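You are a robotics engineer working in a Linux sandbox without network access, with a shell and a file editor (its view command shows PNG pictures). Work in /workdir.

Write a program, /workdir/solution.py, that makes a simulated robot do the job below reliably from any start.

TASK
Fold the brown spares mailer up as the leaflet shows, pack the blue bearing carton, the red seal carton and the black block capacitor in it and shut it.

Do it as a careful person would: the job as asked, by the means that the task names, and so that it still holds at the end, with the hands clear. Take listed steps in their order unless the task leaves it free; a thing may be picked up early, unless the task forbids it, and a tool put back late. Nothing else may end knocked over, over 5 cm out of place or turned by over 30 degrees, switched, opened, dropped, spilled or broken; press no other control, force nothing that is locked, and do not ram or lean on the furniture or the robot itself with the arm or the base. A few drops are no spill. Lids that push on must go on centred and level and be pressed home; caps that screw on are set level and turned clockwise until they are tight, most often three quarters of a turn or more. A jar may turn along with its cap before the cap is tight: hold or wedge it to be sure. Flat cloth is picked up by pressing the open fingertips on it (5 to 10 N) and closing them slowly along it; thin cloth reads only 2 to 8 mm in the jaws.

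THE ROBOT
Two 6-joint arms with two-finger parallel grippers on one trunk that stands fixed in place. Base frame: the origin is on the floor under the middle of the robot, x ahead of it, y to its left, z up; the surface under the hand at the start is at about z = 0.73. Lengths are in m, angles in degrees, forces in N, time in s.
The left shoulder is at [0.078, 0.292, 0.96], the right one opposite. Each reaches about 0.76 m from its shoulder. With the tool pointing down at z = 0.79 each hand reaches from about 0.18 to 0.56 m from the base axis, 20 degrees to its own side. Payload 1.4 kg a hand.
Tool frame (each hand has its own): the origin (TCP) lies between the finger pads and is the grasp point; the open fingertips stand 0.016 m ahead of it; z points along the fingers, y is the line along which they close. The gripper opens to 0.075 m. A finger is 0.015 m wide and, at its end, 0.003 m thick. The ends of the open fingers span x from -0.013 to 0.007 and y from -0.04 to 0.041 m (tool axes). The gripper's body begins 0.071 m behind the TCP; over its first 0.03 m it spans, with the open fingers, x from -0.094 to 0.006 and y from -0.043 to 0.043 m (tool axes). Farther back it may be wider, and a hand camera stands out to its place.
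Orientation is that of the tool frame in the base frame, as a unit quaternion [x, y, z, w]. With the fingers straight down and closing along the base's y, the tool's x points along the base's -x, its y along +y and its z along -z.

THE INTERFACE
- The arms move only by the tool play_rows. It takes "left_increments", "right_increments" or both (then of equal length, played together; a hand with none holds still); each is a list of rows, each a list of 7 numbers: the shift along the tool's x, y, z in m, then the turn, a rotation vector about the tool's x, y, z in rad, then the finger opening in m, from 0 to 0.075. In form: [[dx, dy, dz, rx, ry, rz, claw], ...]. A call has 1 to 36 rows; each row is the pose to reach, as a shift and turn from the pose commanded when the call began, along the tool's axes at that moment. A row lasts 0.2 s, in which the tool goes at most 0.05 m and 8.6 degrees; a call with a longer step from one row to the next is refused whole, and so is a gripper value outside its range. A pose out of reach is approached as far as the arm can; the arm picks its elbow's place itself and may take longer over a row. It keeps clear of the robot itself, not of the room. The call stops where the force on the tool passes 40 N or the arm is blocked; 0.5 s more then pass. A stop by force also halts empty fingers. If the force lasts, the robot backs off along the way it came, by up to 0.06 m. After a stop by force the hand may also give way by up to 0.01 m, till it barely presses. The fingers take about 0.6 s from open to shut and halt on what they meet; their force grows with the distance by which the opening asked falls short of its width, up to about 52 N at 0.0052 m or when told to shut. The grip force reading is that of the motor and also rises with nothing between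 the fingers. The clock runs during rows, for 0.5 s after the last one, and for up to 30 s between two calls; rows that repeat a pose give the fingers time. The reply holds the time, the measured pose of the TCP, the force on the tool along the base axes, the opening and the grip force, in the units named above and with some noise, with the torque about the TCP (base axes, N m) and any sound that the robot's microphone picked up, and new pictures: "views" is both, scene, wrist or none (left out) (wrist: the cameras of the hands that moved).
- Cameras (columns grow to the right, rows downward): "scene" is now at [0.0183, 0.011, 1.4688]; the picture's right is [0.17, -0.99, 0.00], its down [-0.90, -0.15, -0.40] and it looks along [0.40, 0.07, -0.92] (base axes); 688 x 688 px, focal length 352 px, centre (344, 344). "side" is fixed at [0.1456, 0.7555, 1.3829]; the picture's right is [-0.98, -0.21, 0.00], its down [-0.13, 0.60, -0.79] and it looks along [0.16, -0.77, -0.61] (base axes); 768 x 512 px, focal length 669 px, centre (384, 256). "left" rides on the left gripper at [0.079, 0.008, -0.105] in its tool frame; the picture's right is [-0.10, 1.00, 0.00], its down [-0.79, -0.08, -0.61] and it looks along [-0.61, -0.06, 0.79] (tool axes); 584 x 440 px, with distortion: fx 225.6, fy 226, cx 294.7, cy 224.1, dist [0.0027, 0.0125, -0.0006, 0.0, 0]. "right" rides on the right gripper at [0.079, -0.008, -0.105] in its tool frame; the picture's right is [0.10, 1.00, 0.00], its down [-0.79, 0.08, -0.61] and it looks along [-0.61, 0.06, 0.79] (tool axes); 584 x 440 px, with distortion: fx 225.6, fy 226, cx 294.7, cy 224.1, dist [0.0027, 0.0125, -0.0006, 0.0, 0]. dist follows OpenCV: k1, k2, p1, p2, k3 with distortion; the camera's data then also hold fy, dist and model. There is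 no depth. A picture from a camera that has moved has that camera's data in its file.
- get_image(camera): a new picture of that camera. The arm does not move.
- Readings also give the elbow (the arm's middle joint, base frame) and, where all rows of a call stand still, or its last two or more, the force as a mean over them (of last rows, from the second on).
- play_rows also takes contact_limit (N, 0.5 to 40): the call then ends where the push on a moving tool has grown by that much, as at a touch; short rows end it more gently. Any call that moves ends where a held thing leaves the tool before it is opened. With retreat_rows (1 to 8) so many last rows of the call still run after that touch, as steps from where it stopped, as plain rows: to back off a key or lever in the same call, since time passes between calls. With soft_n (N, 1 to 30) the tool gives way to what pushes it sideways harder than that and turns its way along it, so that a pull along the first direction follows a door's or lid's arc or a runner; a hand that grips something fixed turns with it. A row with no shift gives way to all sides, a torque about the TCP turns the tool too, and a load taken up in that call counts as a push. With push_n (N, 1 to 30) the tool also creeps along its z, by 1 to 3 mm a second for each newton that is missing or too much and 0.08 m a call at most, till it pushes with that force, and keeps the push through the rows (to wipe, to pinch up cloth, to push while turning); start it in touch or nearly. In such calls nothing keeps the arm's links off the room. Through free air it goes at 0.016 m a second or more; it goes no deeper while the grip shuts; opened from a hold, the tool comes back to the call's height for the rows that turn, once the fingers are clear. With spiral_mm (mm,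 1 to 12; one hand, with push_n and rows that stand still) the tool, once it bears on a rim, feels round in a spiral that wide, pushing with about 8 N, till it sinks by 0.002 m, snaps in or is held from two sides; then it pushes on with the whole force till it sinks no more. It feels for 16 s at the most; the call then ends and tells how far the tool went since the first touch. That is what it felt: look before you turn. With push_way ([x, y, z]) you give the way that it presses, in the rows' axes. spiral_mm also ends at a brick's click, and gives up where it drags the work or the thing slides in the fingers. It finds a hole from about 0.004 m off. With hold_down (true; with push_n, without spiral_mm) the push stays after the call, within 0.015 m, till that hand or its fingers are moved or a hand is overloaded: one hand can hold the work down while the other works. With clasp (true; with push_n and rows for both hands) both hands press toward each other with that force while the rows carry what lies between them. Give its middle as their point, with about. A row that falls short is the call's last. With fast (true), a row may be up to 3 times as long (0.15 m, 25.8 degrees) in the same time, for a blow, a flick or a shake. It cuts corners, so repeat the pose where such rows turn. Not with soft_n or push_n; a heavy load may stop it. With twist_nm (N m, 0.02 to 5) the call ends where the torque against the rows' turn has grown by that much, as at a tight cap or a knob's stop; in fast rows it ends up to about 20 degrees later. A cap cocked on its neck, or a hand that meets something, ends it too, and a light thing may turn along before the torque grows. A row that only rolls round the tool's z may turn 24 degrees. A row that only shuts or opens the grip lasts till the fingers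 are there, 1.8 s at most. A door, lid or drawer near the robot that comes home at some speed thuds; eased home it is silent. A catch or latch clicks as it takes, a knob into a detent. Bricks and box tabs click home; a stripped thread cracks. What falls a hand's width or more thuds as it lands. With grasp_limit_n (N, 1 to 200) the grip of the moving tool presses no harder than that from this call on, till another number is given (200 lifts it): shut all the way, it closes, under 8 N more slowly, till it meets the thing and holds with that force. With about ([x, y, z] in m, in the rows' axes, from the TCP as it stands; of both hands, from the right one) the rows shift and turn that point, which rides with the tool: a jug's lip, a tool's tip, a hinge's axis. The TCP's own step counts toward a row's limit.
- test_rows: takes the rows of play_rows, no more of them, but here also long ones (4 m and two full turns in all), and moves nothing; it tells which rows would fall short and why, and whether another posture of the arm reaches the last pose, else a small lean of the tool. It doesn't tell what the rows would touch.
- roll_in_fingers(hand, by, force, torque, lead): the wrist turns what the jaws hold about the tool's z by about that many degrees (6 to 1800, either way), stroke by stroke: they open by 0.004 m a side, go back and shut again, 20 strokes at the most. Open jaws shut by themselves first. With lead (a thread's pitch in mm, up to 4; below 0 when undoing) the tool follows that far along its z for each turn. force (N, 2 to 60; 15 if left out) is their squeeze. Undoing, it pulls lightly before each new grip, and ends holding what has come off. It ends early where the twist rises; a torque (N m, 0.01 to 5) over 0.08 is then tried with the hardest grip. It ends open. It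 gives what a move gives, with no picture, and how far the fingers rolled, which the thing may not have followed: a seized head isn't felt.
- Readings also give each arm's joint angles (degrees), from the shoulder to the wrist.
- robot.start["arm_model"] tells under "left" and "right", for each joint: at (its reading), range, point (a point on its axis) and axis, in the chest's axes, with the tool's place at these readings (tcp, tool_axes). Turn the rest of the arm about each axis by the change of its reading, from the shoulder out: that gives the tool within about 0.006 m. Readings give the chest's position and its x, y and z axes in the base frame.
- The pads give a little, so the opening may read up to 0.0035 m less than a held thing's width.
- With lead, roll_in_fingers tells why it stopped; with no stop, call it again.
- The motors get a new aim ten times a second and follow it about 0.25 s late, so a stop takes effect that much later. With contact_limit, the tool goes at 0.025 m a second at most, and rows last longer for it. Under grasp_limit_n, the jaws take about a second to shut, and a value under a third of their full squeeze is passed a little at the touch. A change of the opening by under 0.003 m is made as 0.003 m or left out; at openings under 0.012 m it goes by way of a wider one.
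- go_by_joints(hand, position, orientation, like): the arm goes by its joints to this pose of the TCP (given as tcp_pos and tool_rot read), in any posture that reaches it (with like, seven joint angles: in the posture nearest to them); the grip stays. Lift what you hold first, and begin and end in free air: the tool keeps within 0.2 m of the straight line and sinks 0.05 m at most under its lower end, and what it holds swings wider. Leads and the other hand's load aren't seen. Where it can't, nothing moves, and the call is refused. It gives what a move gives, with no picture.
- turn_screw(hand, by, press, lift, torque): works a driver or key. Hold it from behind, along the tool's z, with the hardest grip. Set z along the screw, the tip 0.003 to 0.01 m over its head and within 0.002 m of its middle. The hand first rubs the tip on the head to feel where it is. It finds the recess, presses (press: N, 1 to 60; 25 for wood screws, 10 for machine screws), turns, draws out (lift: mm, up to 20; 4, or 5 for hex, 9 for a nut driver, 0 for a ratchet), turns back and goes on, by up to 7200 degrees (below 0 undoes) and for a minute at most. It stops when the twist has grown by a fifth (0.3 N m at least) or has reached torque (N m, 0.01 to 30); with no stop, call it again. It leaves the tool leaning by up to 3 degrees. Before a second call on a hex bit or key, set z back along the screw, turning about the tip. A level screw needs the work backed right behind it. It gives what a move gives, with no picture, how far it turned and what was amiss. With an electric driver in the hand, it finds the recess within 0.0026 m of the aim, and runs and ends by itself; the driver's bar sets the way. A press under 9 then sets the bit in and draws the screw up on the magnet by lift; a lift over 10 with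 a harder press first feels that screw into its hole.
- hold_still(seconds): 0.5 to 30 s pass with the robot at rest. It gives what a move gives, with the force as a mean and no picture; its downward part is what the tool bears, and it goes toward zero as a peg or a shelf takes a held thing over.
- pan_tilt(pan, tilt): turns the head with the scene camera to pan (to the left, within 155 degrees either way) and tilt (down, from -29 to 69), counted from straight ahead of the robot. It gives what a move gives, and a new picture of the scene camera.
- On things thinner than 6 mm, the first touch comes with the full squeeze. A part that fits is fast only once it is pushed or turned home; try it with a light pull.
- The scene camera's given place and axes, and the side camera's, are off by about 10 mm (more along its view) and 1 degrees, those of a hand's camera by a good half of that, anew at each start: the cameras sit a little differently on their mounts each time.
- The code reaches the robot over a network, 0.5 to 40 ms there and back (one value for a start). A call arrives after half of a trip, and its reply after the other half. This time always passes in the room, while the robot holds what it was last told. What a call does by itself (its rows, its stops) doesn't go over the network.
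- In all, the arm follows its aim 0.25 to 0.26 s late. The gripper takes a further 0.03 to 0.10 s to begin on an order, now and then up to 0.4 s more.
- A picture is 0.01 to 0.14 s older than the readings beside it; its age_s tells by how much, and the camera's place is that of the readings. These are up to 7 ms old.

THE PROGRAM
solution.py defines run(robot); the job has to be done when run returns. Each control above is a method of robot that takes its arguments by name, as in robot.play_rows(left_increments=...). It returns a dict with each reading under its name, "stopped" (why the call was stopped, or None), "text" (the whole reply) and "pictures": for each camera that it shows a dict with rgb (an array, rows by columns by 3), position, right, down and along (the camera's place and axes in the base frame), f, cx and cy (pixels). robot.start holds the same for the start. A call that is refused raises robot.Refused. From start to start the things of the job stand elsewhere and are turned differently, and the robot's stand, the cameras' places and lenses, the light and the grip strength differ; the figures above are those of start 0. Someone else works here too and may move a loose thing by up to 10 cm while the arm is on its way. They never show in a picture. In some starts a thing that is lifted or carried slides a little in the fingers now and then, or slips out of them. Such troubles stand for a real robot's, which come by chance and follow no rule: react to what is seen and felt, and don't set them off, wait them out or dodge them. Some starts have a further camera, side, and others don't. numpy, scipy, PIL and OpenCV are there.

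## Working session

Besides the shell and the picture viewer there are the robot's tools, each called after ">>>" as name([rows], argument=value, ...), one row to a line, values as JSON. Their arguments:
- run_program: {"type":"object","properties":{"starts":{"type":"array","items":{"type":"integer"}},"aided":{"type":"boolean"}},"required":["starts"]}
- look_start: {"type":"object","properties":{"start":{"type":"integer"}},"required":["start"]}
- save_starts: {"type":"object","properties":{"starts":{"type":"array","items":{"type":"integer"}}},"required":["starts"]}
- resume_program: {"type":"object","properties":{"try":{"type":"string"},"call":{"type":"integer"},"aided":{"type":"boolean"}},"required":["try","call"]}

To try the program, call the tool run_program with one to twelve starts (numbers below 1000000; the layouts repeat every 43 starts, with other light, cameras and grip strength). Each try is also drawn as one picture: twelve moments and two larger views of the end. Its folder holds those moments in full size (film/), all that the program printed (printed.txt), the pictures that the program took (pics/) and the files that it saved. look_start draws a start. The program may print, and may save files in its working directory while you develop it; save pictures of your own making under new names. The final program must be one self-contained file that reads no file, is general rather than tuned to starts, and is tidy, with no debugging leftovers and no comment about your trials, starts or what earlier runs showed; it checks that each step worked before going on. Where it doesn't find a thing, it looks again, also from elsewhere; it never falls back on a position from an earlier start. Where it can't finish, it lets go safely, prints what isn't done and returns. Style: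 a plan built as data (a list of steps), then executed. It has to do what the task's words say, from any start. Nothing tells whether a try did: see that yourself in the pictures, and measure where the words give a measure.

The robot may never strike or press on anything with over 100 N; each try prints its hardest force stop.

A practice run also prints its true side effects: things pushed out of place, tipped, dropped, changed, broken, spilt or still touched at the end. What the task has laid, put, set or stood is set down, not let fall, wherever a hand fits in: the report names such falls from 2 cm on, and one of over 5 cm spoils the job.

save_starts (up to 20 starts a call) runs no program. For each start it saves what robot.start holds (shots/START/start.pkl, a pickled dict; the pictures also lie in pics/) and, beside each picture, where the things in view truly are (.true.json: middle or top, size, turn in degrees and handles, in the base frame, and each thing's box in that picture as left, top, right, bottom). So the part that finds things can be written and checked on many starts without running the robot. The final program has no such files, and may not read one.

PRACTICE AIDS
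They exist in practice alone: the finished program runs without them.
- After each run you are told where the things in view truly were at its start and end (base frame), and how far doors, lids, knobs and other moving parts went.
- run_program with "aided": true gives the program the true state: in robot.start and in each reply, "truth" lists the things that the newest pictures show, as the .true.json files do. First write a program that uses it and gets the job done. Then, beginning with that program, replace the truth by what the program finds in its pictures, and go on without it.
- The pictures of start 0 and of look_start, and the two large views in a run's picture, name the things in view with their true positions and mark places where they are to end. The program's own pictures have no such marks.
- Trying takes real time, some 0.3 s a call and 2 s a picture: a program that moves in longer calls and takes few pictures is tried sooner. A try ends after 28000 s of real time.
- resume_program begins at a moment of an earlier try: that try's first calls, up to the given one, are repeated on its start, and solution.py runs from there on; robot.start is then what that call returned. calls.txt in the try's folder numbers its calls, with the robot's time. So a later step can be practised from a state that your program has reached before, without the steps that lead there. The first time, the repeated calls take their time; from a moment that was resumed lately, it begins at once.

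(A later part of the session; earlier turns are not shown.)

```bash
cd /workdir; cat src/g_fold.py
```

```text
HOLD, PRY = 22, 18


class Job(Bench):
    """Folds, packs and shuts the mailer."""

    def locate(self, creases=(), doubts=()):
        """Corrects the mailer's place, and the angles of its creases, from new pictures.  `creases` tells which of them
        may be far off, and how far; `doubts` are quite other angles that some of them may have."""
        views = self.views()
        loose = {**{name: 2.5 for name in PANELS if PANELS[name].parent}, **dict(creases)}
        frame = self.frame if self.holds else follow(views[0], self.frame, self.angles)
        fits = [locate(views, frame, {**self.angles, **doubt}, loose) for doubt in ({}, *doubts)]
        fit = max(fits, key=lambda fit: doubts and sum(cover(view, fit.frame, fit.angles) for view in views))
        self.frame, self.angles = fit.frame, fit.angles

    def dither(self, size):
        """An offset that differs from one attempt at a step to the next."""
        return (0, size, -size)[self.attempt % 3]

    def pinch(self, side, thickness, what, **options):
        opening = self.close(side, **options)
        expect(thickness - 2 < opening < thickness + 2, f"the {HAND[side]} hand missed the {what}")

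    # ---- the front wall

    def astride(self, side, opening, tilt=0, height=0, press=0, y=-45):
        """The hand astride the front wall, with its inner finger on the base behind the crease."""
        R = rx(-tilt) @ leaning(side, 25 + 3 * side, 0, 90)
        return self.at(side, (side * 77, y, CARD + height), R, -press * UP, (6.5, -side * opening / 2, 16))

    def grip_edge(self, side, tilt, width):
        """A hand presses on the base with its inner finger and closes the outer one on the front wall's edge.  Where
        the opening is not the width expected, it tries a little farther in or out.  Returns its height and place."""
        y = -45
        for _ in range(3):
            height = self.land(side, self.astride(side, OPEN, tilt, y=y), PRY)
            opening = self.close(side, GENTLE)
            self.note(f"gripped {height:.1f}")
            if width - 3 < opening < 73 or 2 < opening < 50:
                return height, y
            self.lift_off(side, tilt)
            y, tilt = (y + np.clip(width - opening, -4, 4), tilt) if opening > 50 else (y, tilt - 1)
        raise Failed("the fingers missed the front wall's edge")

    def lift_off(self, side, tilt):
        self.go(side, OPEN, grasp_limit_n=HARD, may_stop=True)
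        self.go(side, raised(self.arms.tool(side), 3), speed=60, may_stop=True)
        self.go(side, self.astride(side, OPEN, tilt, 8))

    def raise_front(self):
        """The hands take turns at gripping the wall's edge and tipping it up over their inner finger, till the right
        one can shut on the wall, which stands it up."""
        self.both(lambda side: [(self.astride(side, OPEN, 0, 70), OPEN)], dwell=2, grasp_limit_n=HARD)
        self.locate({"front": 4}, [{"front": angle} for angle in (0, 15, 30, 50) if self.attempt])
        distance, angle = apart(self.frame, self.goal())
        if distance > 30 or angle > 9:
            self.square_blank()
            raise Failed("the blank was moved")
        turns = ((RIGHT, -2.6, 9, 67.5), (LEFT, 2, 28, 64), (RIGHT, 2, 28, 40), (LEFT, 2, 32, 40), (RIGHT, 2, 2, 40))
        for number, (side, start, end, width) in enumerate(turns[2 * (self.angles["front"] > 9):]):
            height, y = self.grip_edge(side, start, width)
            if number:
                self.lift_off(-side, 2)
            if side == RIGHT and self.arms.opening(side) < 58:
                break
            for tilt in np.interp((0.4, 0.7, 1), (0, 1), (start, end)):
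                self.go(side, self.astride(side, self.arms.opening(side), tilt, height, PRY, y),
                        spin=12, dwell=1, grasp_limit_n=GENTLE, may_stop=True)
            self.note(end)
            expect(self.arms.opening(side) > 25, "the front wall's edge slipped from the fingers")
        self.go(LEFT, self.astride(LEFT, OPEN, 2, 90), ready(LEFT))
        for opening, y in ((30, -46), (15, -47), (3, -48)):
            opening = min(opening, self.arms.opening(RIGHT))
            self.go(RIGHT, (self.astride(RIGHT, opening, 1, height + 1, 7, y), opening), speed=40, grasp_limit_n=HARD, may_stop=True)
        self.pinch(RIGHT, CARD, "front wall")
        self.angles["front"], self.holds[RIGHT] = 90, "front"

    def wall_grip(self, side, angle=89, press=0, radius=32):
        x, lean = {LEFT: (49, 36), RIGHT: (57, 27)}[side]
        point = (side * (x + (radius - 32) / 2), -HALF_DEPTH - radius * cosd(angle), CARD / 2 + radius * sind(angle))
        return self.at(side, point, rx(90 - angle) @ leaning(side, lean, 0, 90), -press * UP)

    def take_front(self, side):
        """A hand takes the front wall over from the other one and holds the blank down by it."""
        if side not in self.holds:
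            self.go(side, (self.wall_grip(side, radius=110), 40), self.wall_grip(side))
            self.pinch(side, CARD, "front wall")
            self.holds[side] = "front"
        if -side in self.holds:
            self.leave_front(-side)
        self.go(side, self.wall_grip(side, press=12), may_stop=True)
        self.locate({"front": 4})

    def leave_front(self, side):
        self.holds.pop(side, None)
        self.go(side, self.arms.tool(side))
        self.go(side, 40)
        self.go(side, self.wall_grip(side, radius=130), ready(side))

    def slide(self, side, frame, press=0):
        """Moves the blank along the bench by its front wall."""
        self.go(side, self.wall_grip(side, 88))
        self.frame = frame
        self.go(side, self.wall_grip(side, 88), self.wall_grip(side, 88, press), speed=100)

    # ---- the back wall

    def swung(self, angle, gain=1, top=152):
        """The left hand with the base swung over its back crease by an angle."""
        wall = 90 - 18 * max(0, angle - 90) / (top - 90)
        point = (-49, HALF_DEPTH * (1 - 2 * cosd(angle)) + 32 * cosd(wall), CARD / 2 + 2 * HALF_DEPTH * sind(angle) + 32 * sind(wall))
        around = 1 + 0.044 * min(angle, 0.38 * angle + 9)
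        inward = np.interp(angle, (0, 50, 95, 110, 150), (0, 3, 3, 11, 10))
        return self.at(LEFT, point, rx(wall - 90) @ leaning(LEFT, 36, 0, 90), gain * rx(-angle) @ (0, inward, around))

    def crease_back(self):
        """Breaks the back crease by swinging the base over it, at first with the lid pinned down."""
        self.slide(LEFT, SWING)

        def pin(x, y, z):
            return self.at(RIGHT, (x, y, z), leaning(RIGHT, 25, 0, 90))

        self.go(RIGHT, (pin(55, 143, 100), OPEN), pin(55, 143, 14))
        self.go(RIGHT, pin(55, 143, 3), speed=25)
        self.press(RIGHT, HOLD)
        lead = 0
        for angles in ((10, 20, 30), (40, 50, 60), (70, 80, 90), (97, 104)):
            self.go(LEFT, *(shift(x=lead) @ self.swung(angle) for angle in angles), speed=80)
            lead = np.clip(lead + (self.swung(angles[-1], 0) - self.arms.tool(LEFT))[0, 3], 0, 25)
            self.note(f"{angles[-1]} {lead:.0f}")
        self.go(RIGHT, pin(55, 143, 8), pin(75, 170, 40), pin(190, 175, 120), ready(RIGHT))
        self.go(LEFT, *(shift(x=lead * share) @ self.swung(angle) for angle, share in ((112, 1), (124, 0.8), (135, 0.5), (143, 0.2), (152, 0))),
                speed=60, dwell=2)
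        self.note("top")
        self.go(LEFT, *(self.swung(angle, 0) for angle in range(132, 19, -20)), self.wall_grip(LEFT, 88), speed=100)
        self.slide(LEFT, WORK, 14)
        self.angles["back"] = 62
        self.press(LEFT, HOLD)
        self.locate({"back": 12, "lid": 6})
        expect(self.angles["back"] > 45, "the back wall does not stay up")

    # ---- the ears

    def fold_back_ear(self, side):
        """Strokes the ear far over, so that it rests square to its wall."""
        self.press(-side, HOLD)
        name, point, wall = ("back ear", side), (side * 124, 90), self.angles["back"]

        def hand(angle):
            return leaning(side, *(np.interp(angle, (0, 50, 80, 140), row) for row in ((55, 55, 55, 38), (22, 35, 45, 68), (-15, -30, -30, -35))))

        def stroke(angle, gap=6, gain=1):
            angles = {name: angle, "back": np.interp(angle, (0, 20, 50, 90, 140, 175), (wall, wall + 11, wall + 14, wall + 5, 46, 33))}
            return self.at(side, spot(name, angles, (*point, -gap)), hand(angle), gain * effort(name, angles, point))

        entry = np.maximum(spot(name, {"back": wall}, (side * 124, 95, -18)), (-np.inf, -np.inf, 12))
        self.go(side, *((self.at(side, entry + way, hand(0)), 0) for way in ((side * 70, 0, 50), 0)))
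        self.go(side, *(stroke(angle) for angle in (10, 30, 50, 70, 95, 115, 135, 155, 175)), speed=80)
        self.note("over")
        self.go(side, stroke(140, 14, 0), stroke(100, 18, 0), stroke(75, 18, 0), self.at(side, (side * 190, -20, 90), leaning(side, 45, 45)))
        self.angles.update({name: 86, "back": wall - 7})
        self.locate({name: 12, "back": 8})
        expect(self.angles[name] > 75, "the ear does not stay in")

    def fold_front_ear(self, side):
        name, point, R = ("front ear", side), (side * 124, -92), leaning(side, 32, 0, 60)

        def stroke(angle, gap=6, gain=1):
            angles = {name: angle, "front": 89}
            return self.at(side, spot(name, angles, (*point, -gap)), R, gain * effort(name, angles, point))

        self.go(side, (raised(stroke(0, 30), 70), 0), stroke(0, 22))
        self.go(side, *(stroke(angle) for angle in np.linspace(10, 166, 9)), speed=80)
        self.note("over")
        self.go(side, stroke(126, 18, 0), stroke(96, 18, 0), raised(stroke(96, 18, 0), 80))
        self.angles[name] = 86
        self.locate({name: 12, "back": 5})
        expect(self.angles[name] > 75, "the ear does not stay in")

    def ear_grip(self, side, wall, ear, back=0, press=0):
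        P = panel_pose(("back ear", side), {"back": wall, ("back ear", side): ear})
        z, x = P[:3, :3] @ (-side * sind(37), -cosd(37), 0), P[:3, :3] @ (side * cosd(37), -sind(37), 0)
        return self.at(side, apply(P, (side * 113, 86, 0)) - back * z, axes(z, x), -press * UP)

    def ears_grip(self, side, x, y, z, tilt=38, force=None):
        return self.at(side, (side * x, y, z), rx(tilt) @ leaning(side), force)

    def erect_back(self, side):
        """Bends the back wall upright by its ear, so that it springs back less."""
        wall = self.angles["back"]
        self.go(side, self.ears_grip(side, 100, -30, 150), (self.ear_grip(side, wall, 84, 70), 50), self.ear_grip(side, wall, 84))
        self.pinch(side, CARD, "back ear")
        self.go(side, *(self.ear_grip(side, wall + (94 - wall) * share, 90, press=5 * share) for share in (0, 0.33, 0.66, 1)), speed=50, dwell=1)
        self.note("erect")
        self.go(side, 13, may_stop=True)
        self.angles["back"] = 68

    def join_ears(self, side):
        """Pinches both ears of a side together, which holds both walls upright.  A light grip first drags the back
        ear down, sliding on the front one."""
        def arc(angle, press=0, back=0):
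            _, y, z = spot("back", {"back": angle}, (0, 62.3, 40.5))
            R = rx(np.interp(angle, (68, 92), (49, 39))) @ leaning(side)
            return self.at(side, (side * 90, y + self.dither(-2.5), z) - back * R[:, 2], R, press * rx(angle + 76) @ UP)

        ear = ("back ear", side)
        if self.attempt:
            self.locate({"back": 8, ear: 10}, [{"back": angle} for angle in (50, 60)])
        if self.angles[ear] < 77:
            self.fold_back_ear(side)
        if self.angles["back"] < 63:
            self.erect_back(side)
        self.go(side, self.ears_grip(side, 91, -10, 90))
        self.go(side, 44)
        self.go(side, arc(68, back=10), speed=100)
        self.settle(side, arc(68), 44)
        self.note("astride")
        self.pinch(side, CARD, "ears")
        self.close(side, 11)
        self.go(side, *(arc(angle, 9) for angle in (76, 84, 93)), speed=15, dwell=2, may_stop=True)
        self.note("dragged")
        self.go(side, raised(self.arms.tool(side), 3), speed=15, dwell=2, may_stop=True)
        self.pinch(side, CARD, "ears")
        self.angles.update({"back": 88, ear: 90, ("front ear", side): 90})
        self.note("hard")
        self.locate({"back": 8}, [{"back": angle} for angle in (55, 70)])
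        upright = self.angles["back"] > 84
        self.angles["back"] = self.angles["back"] if upright else 68
        expect(upright, "the back wall did not come upright")
        self.holds[side] = "ears"
        self.leave_front(-side)

    # ---- the side walls

    def flap(self, side, x, z, lean, opening=0, tilt=0):
        """The hand with its inner finger against the side flap."""
        R = rx(tilt) @ leaning(side, lean)
        return self.at(side, (side * x, -4, z), R, offset=(0, side * (opening / 2 + 1.5) * (opening > 0), 16)), opening

    def jaws(self, side, z, opening, press=0):
        """The hand astride a side wall."""
        return self.at(side, (side * 90, -4, z), rx(25) @ leaning(side), -press * UP), opening

    def clear_wing(self, side):
        """Bends the lid's wing back a little, out of the way of the side flap."""
        name = ("wing", side)
        for depth in (35, 48):
            tip = spot(name, self.angles, (side * 128, 172, 0))
            if tip[1] > HALF_DEPTH + 3:
                return
            R = leaning(side, 50, 45)
            before = [self.at(side, tip + way, R) for way in ((side * 70, -50, 20), (0, -22, 0))]
            self.go(side, (before[0], 0), before[1])
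            self.go(side, self.at(side, (side * 120, HALF_DEPTH + depth, tip[2]), R, (0, 2, 0)), dwell=2, speed=80)
            self.note("pushed")
            self.go(side, *before[::-1])
            self.angles[name] = -8
            self.locate({name: 10, "lid": 4})

    def lift_flap(self, side):
        """Tips the blank to get a finger under the side flap, and lifts the flap against the ears."""
        held = self.arms.tool(-side)
        tipped = raised(self.frame @ about(ry(-side * 12), (-side * HALF_WIDTH, 0, 0)) @ inv(self.frame) @ held, 12)
        self.arms.move({-side: [held, tipped], side: [self.flap(side, 280, 120, 52), self.flap(side, 260, 14, 52)]})
        self.go(side, self.flap(side, 197, 14, 52))
        self.note("under")
        self.arms.move({-side: [loaded(-side, held, -8 * UP)], side: [self.flap(side, 192, 24, 52)]}, speed=60)
        self.go(side, *(self.flap(side, *row) for row in ((178, 55, 52), (155, 82, 48, 20, 7), (122, 97, 35, 50, 17), (92, 95, 22, OPEN, 25))), speed=80)
        self.note("raised")

    def roll_side(self, side):
        """Stands a side flap up, rolls it over the ears and presses its tab home."""
        clicks = self.arms.clicks
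        self.clear_wing(side)
        self.lift_flap(side)
        self.go(side, self.flap(side, 68, 74, 10, OPEN, 25), *(self.jaws(side, *row) for row in ((52, 60), (41, 54), (25, 52), (11, 48))), speed=80)
        self.note("over")
        if self.close(side) > 4 * CARD:
            self.go(side, OPEN, dwell=2)
            self.pinch(side, 3 * CARD, "side wall")
        self.angles.update({("outer", side): 90, ("top", side): 82, ("inner", side): 98, ("back ear", side): 90, ("front ear", side): 90})
        for opening in (10.2, 9.7, 10.7, 10.0, 9.4, 10.4):
            if self.arms.clicks == clicks:
                self.seat_tab(side, opening)
        expect(self.arms.clicks > clicks, "the tab did not click")
        self.holds[side] = "wall"
        self.let_wall(-side)
        self.locate({("top", side): 8, ("inner", side): 8})
        self.bring(side, 12)

    def seat_tab(self, side, opening):
        """The fingers hold the inner wall over its slot and stroke it down, first loosely and then with a light grip."""
        for waypoint in (self.arms.tool(side), 15, self.jaws(side, 23, 15)):
            self.go(side, waypoint, speed=30, may_stop=True)
        self.go(side, opening, dwell=3, may_stop=True)
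        self.go(side, self.jaws(side, 15, opening), speed=12, may_stop=True)
        self.note("loose")
        self.close(side, 8)
        self.go(side, self.jaws(side, 13, 0, 14), speed=15, dwell=1, may_stop=True)
        self.note("light")
        self.close(side)

    def bring(self, side, press):
        """The hand that holds the box takes it back to its place."""
        T = WORK @ inv(self.frame) @ self.arms.tool(side)
        self.frame = WORK
        self.go(side, raised(self.arms.tool(side), 3), raised(T, 3), speed=60, dwell=1)
        self.go(side, loaded(side, T, -press * UP), speed=40, dwell=1)
        self.locate()

    def let_wall(self, side):
        self.holds.pop(side, None)
        T = self.arms.tool(side)
        self.go(side, T)
        self.go(side, self.arms.opening(side) + 16)
        self.go(side, raised(T @ shift(z=-50), 70), ready(side))

    # ---- packing

    def square_box(self):
        """Takes the open box back to its place by its front wall, if it has strayed."""
        def grip(z):
            return self.at(side, (side * 32, -HALF_DEPTH, z), leaning(side, 15, 0, 90))

        for _ in range(3):
            self.locate({"lid": 5})
            distance, angle = apart(self.frame, WORK)
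            if distance < 15 and angle < 5:
                return
            side = LEFT if self.frame[1, 3] > 0 else RIGHT
            self.go(side, (grip(130), 36), grip(44))
            self.pinch(side, CARD, "front wall")
            self.frame = WORK
            self.go(side, grip(45), speed=80, dwell=1)
            self.settle(side, grip(44), 0)
            self.go(side, 30)
            self.go(side, grip(130), ready(side))
        raise Failed("the box does not stay in its place")

    def put_in(self, part):
        """Sets a part down on the box's floor, which the hand feels while it still holds the part."""
        side = part.side
        if not self.handy(part, self.places[part]):
            self.move_aside(part)
        grip = self.take(part)
        R, height = ry(part.lean) @ rx(PACK_TILT) @ leaning(side), CARD + grip[2, 3] + 16 * grip[2, 2] + part.size[0] / 2 * sind(abs(part.lean))
        entry, slot = part.slots

        def way(*points):
            return [self.at(side, point, R) for point in points]

        self.carry(part, raised(self.places[part] @ grip, 70), *way((side * 170, -70, 110), (entry, -60, 110), (entry, -12, 80), (entry, -2, 45)))
        self.carry(part, *way((entry, 0, height + 5), (slot, 0, height + 5)), speed=50)
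        self.go(side, *way((slot, 0, height - 1)), speed=20, contact_limit=4, may_stop=True)
        self.go(side, part.size[0] + 5)
        self.go(side, *way((slot, -2, 45), (slot, -12, 80), (slot, -60, 110), (side * 170, -70, 110)), ready(side))

    def lies_inside(self, part):
        """Whether a hand's camera, looking straight down, sees a part in the box."""
        side = part.side
        before = self.at(side, (side * 110, -90, 150), leaning(side, 0, 0, 70))
        self.go(side, (before, OPEN), self.at(side, (-side * 15, -62, 115), leaning(side, -4, 0, 90)), dwell=2)
        view, = self.views([side])
        self.go(side, before, ready(side))
        view.blockers += [(solid, T) for solid, T, _ in walls(self.frame, self.angles)]
        score, place = part.find_near(view, self.frame, 70, 2)
        return score > 0.15 and (np.abs((inv(self.frame) @ place)[:2, 3]) < (72, 38)).all()

    def pack(self, part):
        self.square_box()
        if not (self.attempt and self.lies_inside(part)):
            self.put_in(part)
        del self.places[part]

    # ---- the lid

    def vee(self, side, out, ahead, opening, up, lean=75, lid=0, force=(0, 0, 0)):
        """The hand reaching in from the side astride the lid, its front finger `out` beyond the wing's crease,
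        `ahead` before the lid and `up` from the lid's crease."""
        point = spot("lid", {"back": 90, "lid": lid}, (side * (LID_HALF + out), LID_HINGE + up, ahead))
        return self.at(side, point, rx(max(lid, 3)) @ leaning(side, lean, 0, 90), force, (0, side * opening / 2, 16)), opening

    def stroke(self, side, marks, away):
        """Pushes a flap along marks (pose, opening, force) and goes away.  The hand makes up for its lag, and the
        other one, which holds the lid, braces itself against the push."""
        held, aim, lag = self.arms.tool(-side), self.arms.aim(-side), np.zeros(3)
        for T, opening, force in marks + marks[-1:]:
            force = self.frame[:3, :3] @ force * (1 + 0.2 * self.attempt)
            for _ in range(3):
                self.arms.move({side: [(shift(*lag) @ loaded(side, T, force), opening)],
                                -side: [loaded(-side, aim, -force, apply(inv(held) @ T, TIP))]}, speed=80, may_stop=True)
                miss = apply(self.arms.tool(-side) @ inv(held) @ T, TIP) - apply(self.arms.tool(side), TIP)
                lag = np.clip(lag + 0.7 * miss, -30, 30)
                self.note(np.round(self.frame[:3, :3].T @ lag))
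                if miss @ unit(force) < 4:
                    break
        self.arms.move({side: away, -side: [aim]}, speed=70)

    def clamp_lid(self, side):
        """Takes the lid low down by one edge, and sets the box square by it."""
        self.square_box()
        lid = self.angles["lid"] + self.angles["back"] - 90
        self.go(side, self.vee(side, 90, 20, 40, 56, 62, lid), self.vee(side, -20, 20, 40, 26, 72, lid))
        self.pinch(side, CARD, "lid")
        self.holds[side], self.frame = "lid", WORK
        self.go(side, self.vee(side, -20, 1.5, 0, 26, 72), self.vee(side, -20, 1.5, 0, 26, 72, force=-4 * UP), speed=60)
        self.angles["lid"] = 0
        self.locate()

    def unclamp_lid(self, side):
        self.holds.pop(side, None)
        self.go(side, 30)
        self.go(side, self.vee(side, 75, 15, 30, 55, 70))

    def fold_tuck(self, side):
        def finger(angle, radius, opening, out=-34, lean=76):
            gap = 1.5 + 7 * sind(angle) + 7 * max(0, cosd(angle))
            return self.vee(side, out, radius * sind(angle) - gap * cosd(angle), opening,
                            LID_END - LID_HINGE + radius * cosd(angle) + gap * sind(angle), lean)

        self.go(side, self.vee(side, 80, -24, 55, 143, 62), self.vee(side, -34, -24, 55, 143, 76))
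        rows = ((12, 44, 55), (28, 44, 55), (46, 43, 55), (68, 42, 55), (90, 41, 55), (112, 40, 50), (132, 39, 42), (150, 38, 28))
        self.stroke(side, [(*finger(*row), effort("tuck", {"back": 90, "tuck": row[0]}, (0, LID_END + row[1]))) for row in rows],
                    [finger(*row) for row in ((125, 40, 48), (100, 44, 60), (75, 48, 60), (65, 48, 60), (65, 48, 60, 70, 62))])
        self.angles["tuck"] = 80
        self.locate({"tuck": 12}, [{"tuck": angle} for angle in (0, 25, 50)])
        expect(self.angles["tuck"] > 60, "the tuck flap does not stay in")

    def fold_wing(self, side):
        """Strokes a wing over and pinches it flat on the lid."""
        name = ("wing", side)

        def mark(angle, radius, opening, up):
            ahead = radius * sind(angle) - 1.5 * cosd(angle) * (2 + cosd(angle))
            return (*self.vee(side, radius * cosd(angle) + 2 * sind(angle), ahead, opening, up),
                    effort(name, {"back": 90, name: angle}, (side * (LID_HALF + radius), 170)))

        self.go(side, self.vee(side, 75, -24, 50, 56, 64), self.vee(side, 42, -20, 50, 56))
        rows = ((15, 42, 52, 56), (40, 42, 52, 56), (65, 41, 52, 55), (90, 40, 50, 53), (112, 38, 43, 50), (132, 35, 34, 47), (150, 32, 22, 45))
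        self.stroke(side, [mark(*row) for row in rows], [self.vee(side, -29, 5, 8, 45), self.vee(side, -28, 4, 0, 45, force=-3 * UP)])
        opening = self.close(side)
        self.note("pinched")
        expect(1.5 * CARD < opening < 4 * CARD, "the wing did not fold over")
        self.angles[name], self.holds[side] = 170, "wing"

    def crease_lid(self):
        """Bends the lid forward by its wings and lets it go."""
        self.both(lambda side: [self.vee(side, -28, 4, 0, 45, 76, lid, -4 * UP) for lid in (10, 20, 30, 40)], speed=60)
        self.note("forward")
        self.holds.clear()
        self.both(lambda side: [self.vee(side, *row, 20) for row in ((-28, 4, 0, 45, 76), (-26, 20, 26, 45, 76), (-10, 30, 40, 48, 76),
                                                                     (12, 30, 45, 52, 76), (60, 26, 45, 60, 66))], speed=60)
        self.both(lambda side: [ready(side)])
        self.angles.update({"lid": 18, ("wing", LEFT): 100, ("wing", RIGHT): 100})
        self.locate({"lid": 8, "tuck": 8, ("wing", LEFT): 10, ("wing", RIGHT): 10})
        expect(min(self.angles["wing", side] for side in SIDES) > 86, "the wings do not stay in")

    def ridge(self, side, lid, tuck, tilt, above=0, press=0):
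        """The hand astride the crease between lid and tuck flap, which it holds at an angle."""
        half = (180 - tuck) / 2
        opening = 80 * sind(half)
        depth = (opening / 2 - CARD / 2 / cosd(half)) * cosd(half) / sind(half)
        point = spot("lid", {"back": 90, "lid": lid}, (side * 15, LID_END, 0)) - (depth - above) * rx(lid - half) @ UP
        return self.at(side, point, rx(tilt) @ leaning(side, 10, 0, 90), -press * UP), opening

    def on_lid(self, side, lid, up, tilt, opening, press):
        """The hand with its back finger on the lid."""
        point = spot("lid", {"back": 90, "lid": lid}, (side * 15, LID_HINGE + up, -CARD / 2))
        return self.at(side, point, rx(tilt) @ leaning(side, 10, 0, 90), -press * UP, (0, -side * (opening / 2 + 1.5), 16)), opening

    def shut(self, side):
        """Leads the lid down with the tuck flap bent in behind the front wall, and presses it home."""
        lid, tuck = self.angles["lid"] + self.angles["back"] - 90, self.angles["tuck"]
        self.go(side, (self.at(side, (side * 130, 0, 215), leaning(side, 10, 0, 90)), 60),
                raised(self.ridge(side, lid, tuck, 0, 18)[0], 25), self.ridge(side, lid, tuck, -2, 18))
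        self.go(side, *(self.ridge(side, *row, press=press) for *row, press in
                        ((35, tuck + 4, -3, 2), (45, 102, 5, 2), (50, 118, 13, 2), (58, 120, 22, 3), (66, 120, 28, 3))), speed=50)
        self.note("entering")
        self.go(side, *(self.on_lid(side, *row) for row in ((70, 66, 12, 52, 3), (75, 66, 2, 70, 4), (82, 68, 0, OPEN, 4), (90, 72, 0, OPEN, 6))), speed=45)
        self.note("down")
        self.go(side, self.on_lid(side, 90, 72, 0, OPEN, 16), speed=20, dwell=3)
        rest = self.on_lid(side, 90, 72, 0, OPEN, 0)[0]
        gap = (self.arms.tool(side) - rest)[2, 3]
        self.go(side, rest, raised(rest, 60), ready(side))
        self.angles.update({"lid": 90, "tuck": 85, ("wing", LEFT): 100, ("wing", RIGHT): 100})
        self.locate({"lid": 4}, [{"lid": lid, "tuck": tuck} for lid in (30, 45, 60) for tuck in (80, 40, 0)])
        expect(gap < 3 and self.angles["lid"] > 72, "the lid does not stay shut")

    def note(self, tag):
        pass
```

```bash
cd /workdir; cat src/e_arms.py; cat dev/hook.py; cat tools/off.py | head -80; cat tools/parts.py
```

```text
# ---------------------------------------------------------------- the robot

SCENE = 0
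CAMERAS = {SCENE: "scene", **HAND}
SAG = np.array([0, 0.07, 0.04, 0.4, 0, 0])


class Failed(Exception):
    """A step did not come out as it should."""


def expect(condition, complaint):
    if not condition:
        raise Failed(complaint)


def sag(side, q):
    """How far the joints give under the arm's weight beyond what their motors read."""
    T, places, ways = arm_at(side, q)
    centres = np.array([places[1:3].mean(0), places[2:4].mean(0), places[3], places[4], apply(T, (-35, 0, -100))])
    masses = np.array([1.5, 1.2, 0.5, 0.5, 1.0]) * (np.array([1, 2, 2, 3, 5]) >= np.arange(6)[:, None])
    levers = masses @ centres - masses.sum(1, keepdims=True) * places
    return SAG * -9.8e-3 * np.cross(ways, levers)[:, 2]


class Calibration:
    """Learns from pictures of the flat blank how the joints and the cameras really sit."""

    def __init__(self):
        self.joints = {side: np.zeros(6) for side in SIDES}
        self.mounts = {camera: np.zeros(6) for camera in CAMERAS}
        self.frames, self.sightings = [], []

    def true_tool(self, side, reading):
        q = joints_for(side, reading)[0]
        return arm_at(side, q + self.joints[side] + sag(side, q))[0]

    def tool_to_ask(self, side, T):
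        q = joints_for(side, T)[0]
        return T @ inv(arm_at(side, q)[0]) @ arm_at(side, q - self.joints[side] - sag(side, q))[0]

    def camera(self, camera, given, reading):
        if camera != SCENE:
            given = self.true_tool(camera, reading) @ inv(reading) @ given
        return given @ nudge(self.mounts[camera])

    def add(self, view, seen_from, covariance):
        """Notes from where a camera sees the blank, as it lies at the last of the frames."""
        noise = covariance + np.diag([0.4] * 3 + [0.15] * 3) ** 2
        self.sightings.append((view.camera, view.given, view.reading, len(self.frames) - 1,
                               inv(self.frames[-1]) @ seen_from, inv(np.linalg.cholesky(noise))))

    def solve(self):
        """Fits joints, mounts and frames to all sightings; returns how well these agree."""
        start = [frame.copy() for frame in self.frames]
        spread = np.array([3] * 12 + [12, 12, 12, 1.5, 1.5, 1.5] + [8, 8, 8, 1, 1, 1] * 2 + [100] * 3 * len(start))

        def misses(v):
            self.joints = dict(zip(SIDES, v[:12].reshape(2, 6)))
            self.mounts = dict(zip((SCENE, *SIDES), v[12:30].reshape(3, 6)))
            self.frames = [frame @ nudge((x, y, 0, 0, 0, yaw)) for frame, (x, y, yaw) in zip(start, v[30:].reshape(-1, 3))]
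            return np.concatenate([v / spread] + [scale @ nudge_of(inv(self.camera(*taken)) @ self.frames[number] @ seen)
                                                  for *taken, number, seen, scale in self.sightings])

        def weigh(miss, part):
            sizes = (miss[len(spread):].reshape(-1, 6) ** 2).mean(1)
            return np.r_[np.ones(len(spread)), np.repeat(1 / (1 + part * sizes / 4), 6)]

        v = np.r_[[*self.joints.values(), *(self.mounts[c] for c in (SCENE, *SIDES))]].ravel()
        v = np.r_[v, np.zeros(3 * len(start))]
        for _ in range(3):
            v = gauss_newton(misses, v, weigh)[0]
        return np.sqrt((misses(v)[len(spread):].reshape(-1, 6) ** 2).mean(1))


class Arms:
    """Moves and reads the robot in corrected poses.  A waypoint is a pose, an opening or a pair of both."""

    def __init__(self, robot):
        self.robot, self.reply = robot, robot.start
        self.calibration, self.hues = Calibration(), {}
        self.asked = {side: self.reading(side) for side in SIDES}
        self.claw = {side: min(self.opening(side), 75) for side in SIDES}
        self.clicks = 0

    def call(self, name, **arguments):
        try:
            self.reply = getattr(self.robot, name)(**arguments)
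        except self.robot.Refused as refusal:
            raise Failed(f"the robot refused a move ({refusal})")
        self.clicks += "click" in str(self.reply.get("heard", ""))

    def reading(self, side):
        return pose(Rotation.from_quat(self.reply[HAND[side] + "_tool_rot"]).as_matrix(),
                    np.multiply(self.reply[HAND[side] + "_tcp_pos"], 1000))

    def tool(self, side):
        return self.calibration.true_tool(side, self.reading(side))

    def aim(self, side):
        return self.calibration.true_tool(side, self.asked[side])

    def opening(self, side):
        return self.reply[HAND[side] + "_opening"] * 1000

    def squeeze(self, side):
        return self.reply[HAND[side] + "_finger_force"]

    def force(self, side):
        return np.array(self.reply[HAND[side] + "_force"])

    def completed(self, side, waypoint, T, opening):
        """The pose and the opening to ask for at a waypoint, which keeps what it does not tell."""
        if np.isscalar(waypoint):
            return T, waypoint
        if isinstance(waypoint, tuple):
            waypoint, opening = waypoint
        return self.calibration.tool_to_ask(side, waypoint), opening

    def rows(self, paths, speed, spin):
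        """The waypoints of the hands cut into rows that keep in step, and for each row its waypoint's number."""
        last = {side: (self.asked[side], self.claw[side]) for side in paths}
        rows, numbers = {side: [] for side in paths}, []
        for i in range(max(map(len, paths.values()))):
            ends = {side: self.completed(side, path[min(i, len(path) - 1)], *last[side]) for side, path in paths.items()}
            legs = [nudge_of(inv(last[side][0]) @ ends[side][0]) for side in paths]
            count = int(np.ceil(max(max(norm(leg[:3]) / speed, norm(leg[3:]) / spin, 0.1) for leg in legs) / 0.2))
            for side in paths:
                (A, a), (B, b) = last[side], ends[side]
                rows[side] += [(between(A, B, k / count), a + (b - a) * k / count) for k in range(1, count + 1)]
            last, numbers = ends, numbers + [i] * count
        return rows, numbers

    def anchor(self, side, T):
        """Tells the robot anew which pose a hand is asked to hold; rows count from there."""
        try:
            self.call("go_by_joints", hand=HAND[side], position=(T[:3, 3] / 1000).tolist(),
                      orientation=Rotation.from_matrix(T[:3, :3]).as_quat().tolist(), like=self.reply[HAND[side] + "_joint angles"])
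        except Failed:
            T = self.reading(side)
        self.asked[side] = self.reading(side) if self.reply["stopped"] else T

    def play(self, rows, **options):
        """Plays rows of poses and openings.  Returns the number of the row in which they were stopped and why, or None."""
        for first in range(0, len(rows[min(rows)]), 36):
            increments = {}
            for side, steps in rows.items():
                back = inv(self.asked[side])
                increments[HAND[side] + "_increments"] = [
                    [*map(float, nudge_of(back @ T) * np.repeat([1e-3, np.pi / 180], 3)), float(np.clip(claw, 0, 75)) / 1000]
                    for T, claw in steps[first:first + 36]]
            self.call("play_rows", **increments, **options)
            why = self.reply["stopped"]
            row = re.search(r"row (\d+)", why or "")
            count = min(first + (int(row[1]) if row else 36), len(steps))
            for side, steps in rows.items():
                self.asked[side], self.claw[side] = steps[count - 1]
            if why:
                for side in sorted(SIDES, key=lambda side: side not in rows):
                    self.anchor(side, self.reading(side) if side in rows else self.asked[side])
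                return count - 1, why
            for side in [side for side in rows if any(key.startswith(HAND[side]) and "out of reach" in key for key in self.reply)]:
                pushing = norm(self.force(side)) > 6 and spare(side, self.asked[side]) > 3
                self.anchor(side, self.asked[side] if pushing else self.reading(side))
        return None

    def move(self, paths, speed=150, spin=35, dwell=0, may_stop=False, laden=False, **options):
        """Plays the waypoints of one hand or both, and returns whether they were played to the end.  Card that snaps
        away from the fingers stops the robot as a lost load would; only a laden hand takes that for one."""
        for _ in range(4):
            rows, numbers = self.rows(paths, speed, spin)
            stop = self.play({side: steps + steps[-1:] * dwell for side, steps in rows.items()}, **options)
            if stop is None:
                return True
            row, why = stop
            if laden or "left the tool" not in why:
                break
            number = numbers[min(row, len(numbers) - 1)]
            paths = {side: path[min(number, len(path) - 1):] for side, path in paths.items()}
        expect(may_stop, why)
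        return False

    def view(self, camera):
        view = View(self.robot.get_image(camera=CAMERAS[camera])["pictures"][CAMERAS[camera]])
        view.camera, view.reading = camera, None if camera == SCENE else self.reading(camera)
        view.pose = self.calibration.camera(camera, view.given, view.reading)
        view.blockers = [(BEAM, np.eye(4))] + [body for side in SIDES for body in
                                               arm_solids(side, self.tool(side), self.opening(side), side != camera)]
        if camera not in self.hues:
            self.hues[camera] = guess_hues(view)
        view.bench, view.card = self.hues[camera]
        return view


# ======================================================== dev hook
import pickle, sys, time, io, traceback
np.set_printoptions(precision=1, suppress=True, linewidth=200, legacy="1.25")
_G = globals()
def _known():
    K = {id(v): ('g', k) for k, v in _G.items() if isinstance(v, (type, Part)) and getattr(v, '__module__', None) == Part.__module__}
    for i, s in enumerate(_SOLIDS): K[id(s)] = ('s', i)
    return K
_SOLIDS = [BEAM, LIMB, *PALM, *CAMERA_MOUNT, *WRIST, *FINGER[-1], *FINGER[1]]
def dump(obj, fn, robot=None):
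    K = _known(); K[id(robot)] = ('r', 0) if robot is not None else None
    class P(pickle.Pickler):
        def persistent_id(s, o): return K.get(id(o))
    with open(fn, 'wb') as f: P(f).dump(obj)
def undump(fn, robot=None):
    class U(pickle.Unpickler):
        def persistent_load(s, p): return _G[p[1]] if p[0] == 'g' else _SOLIDS[p[1]] if p[0] == 's' else robot
    return U(open(fn, 'rb')).load()
_vi = View.__init__
def _vinit(s, pic): _vi(s, pic); s.raw = np.asarray(pic['rgb'], np.uint8)
View.__init__ = _vinit
View.__getstate__ = lambda s: {k: v for k, v in s.__dict__.items() if k != 'rgb'}
def _vset(s, d): s.floor = 0; s.__dict__.update(d); s.rgb = cv2.GaussianBlur(s.raw.astype(np.float32), (0, 0), 0.6)
View.__setstate__ = _vset
def short(n):
    if isinstance(n, tuple): return ''.join(w[0] for w in n[0].split()) + 'LR'[n[1] > 0]
    return n
def tname(n):
    if isinstance(n, tuple): return HAND[n[1]] + ' ' + {'wing': 'lid wing', 'outer': 'outer wall', 'top': 'wall top', 'inner': 'inner wall'}.get(n[0], n[0])
    return {'front': 'front wall', 'back': 'back wall', 'tuck': 'tuck flap'}.get(n, n)
class Spy:
    def __init__(s, robot): s.r = robot; s.n = 0; s.truth = {}; s.fresh = {}; s.Refused = robot.Refused; s.start = robot.start; s.note(robot.start); s.log = []
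    def note(s, r):
        if 'truth' in r and r.get('pictures'):
            for t in r['truth']:
                n = t['name'].replace('brown spares mailer', 'm'); s.truth[n] = t; s.fresh[n] = getattr(s, 'moves', 0)
    def __getattr__(s, name):
        if name in ('moves',): return 0
        f = getattr(s.r, name)
        def call(**kw):
            try: r = f(**kw)
            except s.Refused as e: print(f'   [{s.n}] REFUSED', name, str(e)[:150]); raise
            s.n += 1
            if name != 'get_image': s.moves += 1
            s.note(r); s.log.append((s.n, name, kw, {k: v for k, v in r.items() if k not in ('pictures', 'text', 'truth')}))
            for k, v in r.items():
                if 'out of reach' in k: print(f'   [{s.n}] REACH', k[:5], str(v)[:110])
            if r.get('stopped') and 'as much as' not in r['stopped']: print(f'   [{s.n}] STOP', r['stopped'][11:72])
            if r.get('heard'): print(f'   [{s.n}] heard', r['heard'])
            return r
        return call
    def now(s): return {n: t for n, t in s.truth.items() if s.fresh[n] == s.moves}
def true_angles(job): T = job.arms.robot.now(); return {n: T['m ' + tname(n)]['now'] for n in PANELS if 'm ' + tname(n) in T}
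def state(job):
    T = job.arms.robot.now(); A = true_angles(job); m = T.get('m')
    out = f'{job.frame[0,3]:.0f},{job.frame[1,3]:.0f},{yaw_of(job.frame):.0f}'
    if m: out += f'/{m["centre"][0]*1e3:.0f},{m["centre"][1]*1e3:.0f},{m["yaw"]:.0f}' + (f',t{m["tilt"]}' if m.get('tilt') else '')
    for n, a in job.angles.items():
        if n in getattr(job, 'creases', ()) or abs(a - A.get(n, a)) > 5: out += f' {short(n)}{a:.0f}' + (f'/{A[n]:.0f}' if n in A else '')
    return out
def peek(job, tag=''):
    job.arms.robot.get_image(camera='scene'); print('    ', tag, state(job))
def _note(job, tag):
    if not NOTES(job.stepno): return
    spy = job.arms.robot; [spy.get_image(camera=c) for c in NOTECAMS]; A = true_angles(job); m = spy.now().get('m', {}); old = getattr(job, '_old', {}); job._old = {**old, **A}
    hands = ' '.join(f'{HAND[g][0]}{job.arms.opening(g):.1f}' + str(np.round(job.frame[:3, :3].T @ job.arms.force(g)).astype(int).tolist()).replace(' ', '') for g in SIDES if norm(job.arms.force(g)) > 3 or 0.5 < job.arms.opening(g) < 70)
    print(f'   [{spy.n}] {tag}:', *(f'{short(n)}{a:.0f}' for n, a in A.items() if abs(a - old.get(n, 0)) > (1 if n in ('back', 'front') else 3)), f't{m["tilt"]}' if m.get('tilt') else '', hands)
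Job.note = _note
NOTES = lambda i: True
_locate = Job.locate
def _spylocate(job, creases=(), *a, **k):
    job.creases = dict(creases); _locate(job, creases, *a, **k); job._old = {**getattr(job, '_old', {}), **true_angles(job)}; job.seen = state(job)
    if CHEAT:
        A = true_angles(job); m = job.arms.robot.now().get('m'); job.angles.update(A)
        if m and hasattr(job, 'gauge'):
            T = job.gauge @ on_bench(m['centre'][0] * 1e3, m['centre'][1] * 1e3, m['yaw']); d = apart(T, job.frame)
            if d[0] > 4 or d[1] > 2.5: print('   frame off', np.round(d, 1), '-> truth'); job.frame = T
Job.locate = _spylocate
_flat = Bench.find_flat
def _spyflat(job):
    _flat(job); m = job.arms.robot.now().get('m')
    if m: job.gauge = job.frame @ inv(on_bench(m['centre'][0] * 1e3, m['centre'][1] * 1e3, m['yaw']))
    if NOTES(job.stepno): print('   flat', state(job))
Bench.find_flat = _spyflat
CHEAT = False
NOTES = lambda i: i == 7 or i > 14
_views = Bench.views
def _spyviews(job, *a, **k):
    V = _views(job, *a, **k); spy = job.arms.robot
    if KEEP and job.stepno >= KEEP[0]: dump(dict(views=V, frame=job.frame, angles=dict(job.angles), truth=spy.now(), step=job.stepname, creases=getattr(job, 'creases', {}), gauge=getattr(job, 'gauge', None), caller=sys._getframe(1).f_code.co_name), f'look_{spy.n:03d}.pkl')
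    return V
Bench.views = _spyviews
RESUME = None; STOP = None; KEEP = (2,); EXTRA = None
class Halt(Exception): pass
def _wrap(i, name, step):
    def action(job, *arguments):
        spy = job.arms.robot; job.stepno, job.stepname = i, name
        rep = job.arms.reply; job.arms.reply = {k: v for k, v in rep.items() if k != 'pictures'}
        if not job.attempt: dump((job, spy.n), f'state_{i:02d}.pkl', spy)
        if i == STOP: raise Halt()
        n0 = spy.n
        try: step(job, *arguments)
        except Exception as e:
            if not isinstance(e, Failed): print(traceback.format_exc()[-400:])
            _spyviews(job); print(f'{i} [{n0}-{spy.n}] FAIL', state(job), end=' :: ')
            if not RETRY(i): print(e); raise Halt()
            raise
        if VERBOSE(i) and spy.n > n0: print(f'{i} [{n0}] {name[:20]}: {job.__dict__.pop("seen", "")}')
    return action
def run(robot):
    spy = Spy(robot); first = 0
    if robot.start['t'] > 0.5:
        import glob
        for fn in sorted(glob.glob('/workdir/runs/*/state_[0-9][0-9].pkl'), reverse=True):
            try: job, n = undump(fn, spy)
            except Exception: continue
            r = job.arms.reply
            if abs(r['t'] - robot.start['t']) < 0.6 and all(norm(np.subtract(r[k], robot.start[k])) < 0.002 for k in ('left_tcp_pos', 'right_tcp_pos')): break
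        else: raise RuntimeError('no state')
        first = [s[0] for s in PLAN].index(job.stepname) if job.stepname in [s[0] for s in PLAN] else int(fn[-6:-4])
        print('resume', fn[14:], first); spy.n = n; job.arms.reply = robot.start
    else: job = Job(spy)
    for k, v in Job(spy).__dict__.items(): job.__dict__.setdefault(k, v)
    PLAN[:] = [(name, _wrap(i, name, step), *a) for i, (name, step, *a) in enumerate(PLAN)]
    try: print('UNDONE', execute(job, first)[:1])
    except Halt: pass
    except Exception: print(traceback.format_exc()[-600:])
    if EXTRA: EXTRA(job)
    _spyviews(job); job.arms.reply = {k: v for k, v in job.arms.reply.items() if k != 'pictures'}
    dump((job, spy.n), 'state_end.pkl', spy); pickle.dump(spy.log, open('log.pkl', 'wb'))
VERBOSE = lambda i: i > 5
RETRY = lambda i: True
NOTECAMS = ('scene',)
import glob,sys,json,time
_src='\n\n'.join(open(f).read() for f in sorted(glob.glob('/workdir/src/*.py')))+open('/workdir/dev/hook.py').read()
exec(compile(_src,'src','exec'))
def overlay(v,fit=None,S=2,crop=None,k=0):
    im=cv2.resize(((v.rgb/255.)**.7*255).astype('uint8'),None,fx=S,fy=S,interpolation=cv2.INTER_CUBIC)
    if fit:
        o=fit.outlines[k]; w=fit.weights[sum(len(x.owner) for x in fit.outlines[:k]):]
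        for p,k,c in zip(o.pixels,w,o.on_card): cv2.circle(im,tuple(int(x) for x in np.round(((p+.5)*S-.5)*8)),8,((0,255,255) if c else (0,255,0)) if k>.3 else (255,0,0),-1,shift=3)
    if crop: im=im[int(crop[1]*S):int(crop[3]*S),int(crop[0]*S):int(crop[2]*S)]
    return im
def save(ims,cols,fn='/tmp/a.png'):
    ims=list(ims); h=max(i.shape[0] for i in ims); w=max(i.shape[1] for i in ims); ims=[np.pad(i,((0,h-i.shape[0]),(0,w-i.shape[1]),(0,0))) for i in ims]; ims+=[ims[0]*0]*(-len(ims)%cols)
    cv2.imwrite(fn,np.vstack([np.hstack(ims[k:k+cols]) for k in range(0,len(ims),cols)])[...,::-1])
def job_of(run,step='end'): return undump(f'/workdir/runs/{run}/state_{step if step=="end" else "%02d"%step}.pkl')[0]
def looks(run): return [(int(f[-7:-4]),undump(f)) for f in sorted(glob.glob(f'/workdir/runs/{run}/look_*.pkl'))]
def gaps(job,side,T,opening,angles,skip=(),lim=6):
    """near panels: signed gap of panel points to the arm's solids"""
    out={}
    for n,P in unfold(angles).items():
        if n in skip: continue
        p=PANELS[n]; xs=np.mgrid[p.outline[:,0].min():p.outline[:,0].max()+1:3,p.outline[:,1].min():p.outline[:,1].max()+1:3].reshape(2,-1).T
        xs=np.c_[xs,np.zeros(len(xs))]; xs=xs[(xs@p.solid.planes[:,:3].T+p.solid.planes[:,3]).max(1)<=0.01]; xs=np.vstack([xs,p.rim[:,0]])
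        pts=apply(job.frame@P,xs); g=[s.gap(Q,pts)-1.5 for s,Q in arm_solids(side,T,opening)]
        if min(g)<lim: out[short(n)]=(round(min(g)),int(np.argmin(g)))
    return out
def logof(run): return pickle.load(open(f'/workdir/runs/{run}/log.pkl','rb'))
def dense(n,step=4):
    p=PANELS[n]; xs=np.mgrid[p.outline[:,0].min():p.outline[:,0].max()+1:step,p.outline[:,1].min():p.outline[:,1].max()+1:step].reshape(2,-1).T
    xs=np.c_[xs,np.zeros(len(xs))]; xs=xs[(xs@p.solid.planes[:,:3].T+p.solid.planes[:,3]).max(1)<=0.01]; return np.vstack([xs,p.rim[:,0]])
DENSE={n:dense(n,8) for n in PANELS}
def cloud(angles,names,frame=WORK): return np.vstack([apply(frame@P,DENSE[n]) for n,P in unfold(angles,names).items()])
def clear(side,T,opening,pts,skip=()): return min(s.gap(Q,pts) for i,(s,Q) in enumerate(arm_solids(side,T,opening)[:12]) if i not in skip)-1.5
def floor_gap(side,T,opening,skip=(0,3)): return min(apply(Q,s.corners)[:,2].min() for i,(s,Q) in enumerate(arm_solids(side,T,opening)[:12]) if i not in skip)-BENCH
def show(run,a,b,step):
    j=job_of(run,step); F=j.frame
    for n,nm,kw,r in logof(run):
        if nm=='play_rows' and a<=n<=b:
            j.arms.reply=r; o=f'{n} '
            for g in SIDES:
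                if HAND[g]+'_increments' in kw: o+=f"{HAND[g][0]}{np.round(apply(inv(F),apply(j.arms.tool(g),TIP))).astype(int).tolist()} o{j.arms.opening(g):.1f} g{j.arms.squeeze(g):.0f} F{np.round(F[:3,:3].T@j.arms.force(g)).astype(int).tolist()} "
            print(o.replace(', ',','))
def wshow(run,a,b,step):
    j=job_of(run,step)
    for n,nm,kw,r in logof(run):
        if nm=='play_rows' and a<=n<=b:
            j.arms.reply=r; o=f'{n} '
            for g in SIDES:
                if HAND[g]+'_increments' in kw: o+=f"{HAND[g][0]}{np.round(apply(j.arms.tool(g),TIP)-(0,0,BENCH)).astype(int).tolist()} o{j.arms.opening(g):.1f} g{j.arms.squeeze(g):.0f} F{np.round(j.arms.force(g)).astype(int).tolist()} "
            print(o.replace(', ',','))
def view_of(run,pic,step='end',opening=62):
    j=job_of(run,step); d=json.load(open(f'/workdir/runs/{run}/pics/{pic}.json')); d['rgb']=cv2.imread(f'/workdir/runs/{run}/pics/{pic}.png')[...,::-1]
    v=View(d); side=LEFT if 'left' in pic else RIGHT; o=[w for w in looks(run)[0][1]['views'] if w.camera==side][0]
    v.camera=side; v.reading=v.given@inv(inv(o.reading)@o.given); c=j.arms.calibration; v.pose=c.camera(side,v.given,v.reading)
    v.blockers=[(BEAM,np.eye(4))]+arm_solids(side,c.true_tool(side,v.reading),opening,False); v.bench,v.card=j.arms.hues[side]; return v
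exec(open('/workdir/tools/off.py').read())
class R: pass
def bench_of(s):
    r=R(); r.start=pickle.load(open(f'/workdir/shots/{s}/start.pkl','rb')); j=Job(r); T={}
    for f in glob.glob(f'/workdir/shots/{s}/**/*.true.json',recursive=True):
        d=json.load(open(f)); d=d if isinstance(d,list) else d.get('things',d)
        for t in d: T[t['name']]=t
    return j,T
```

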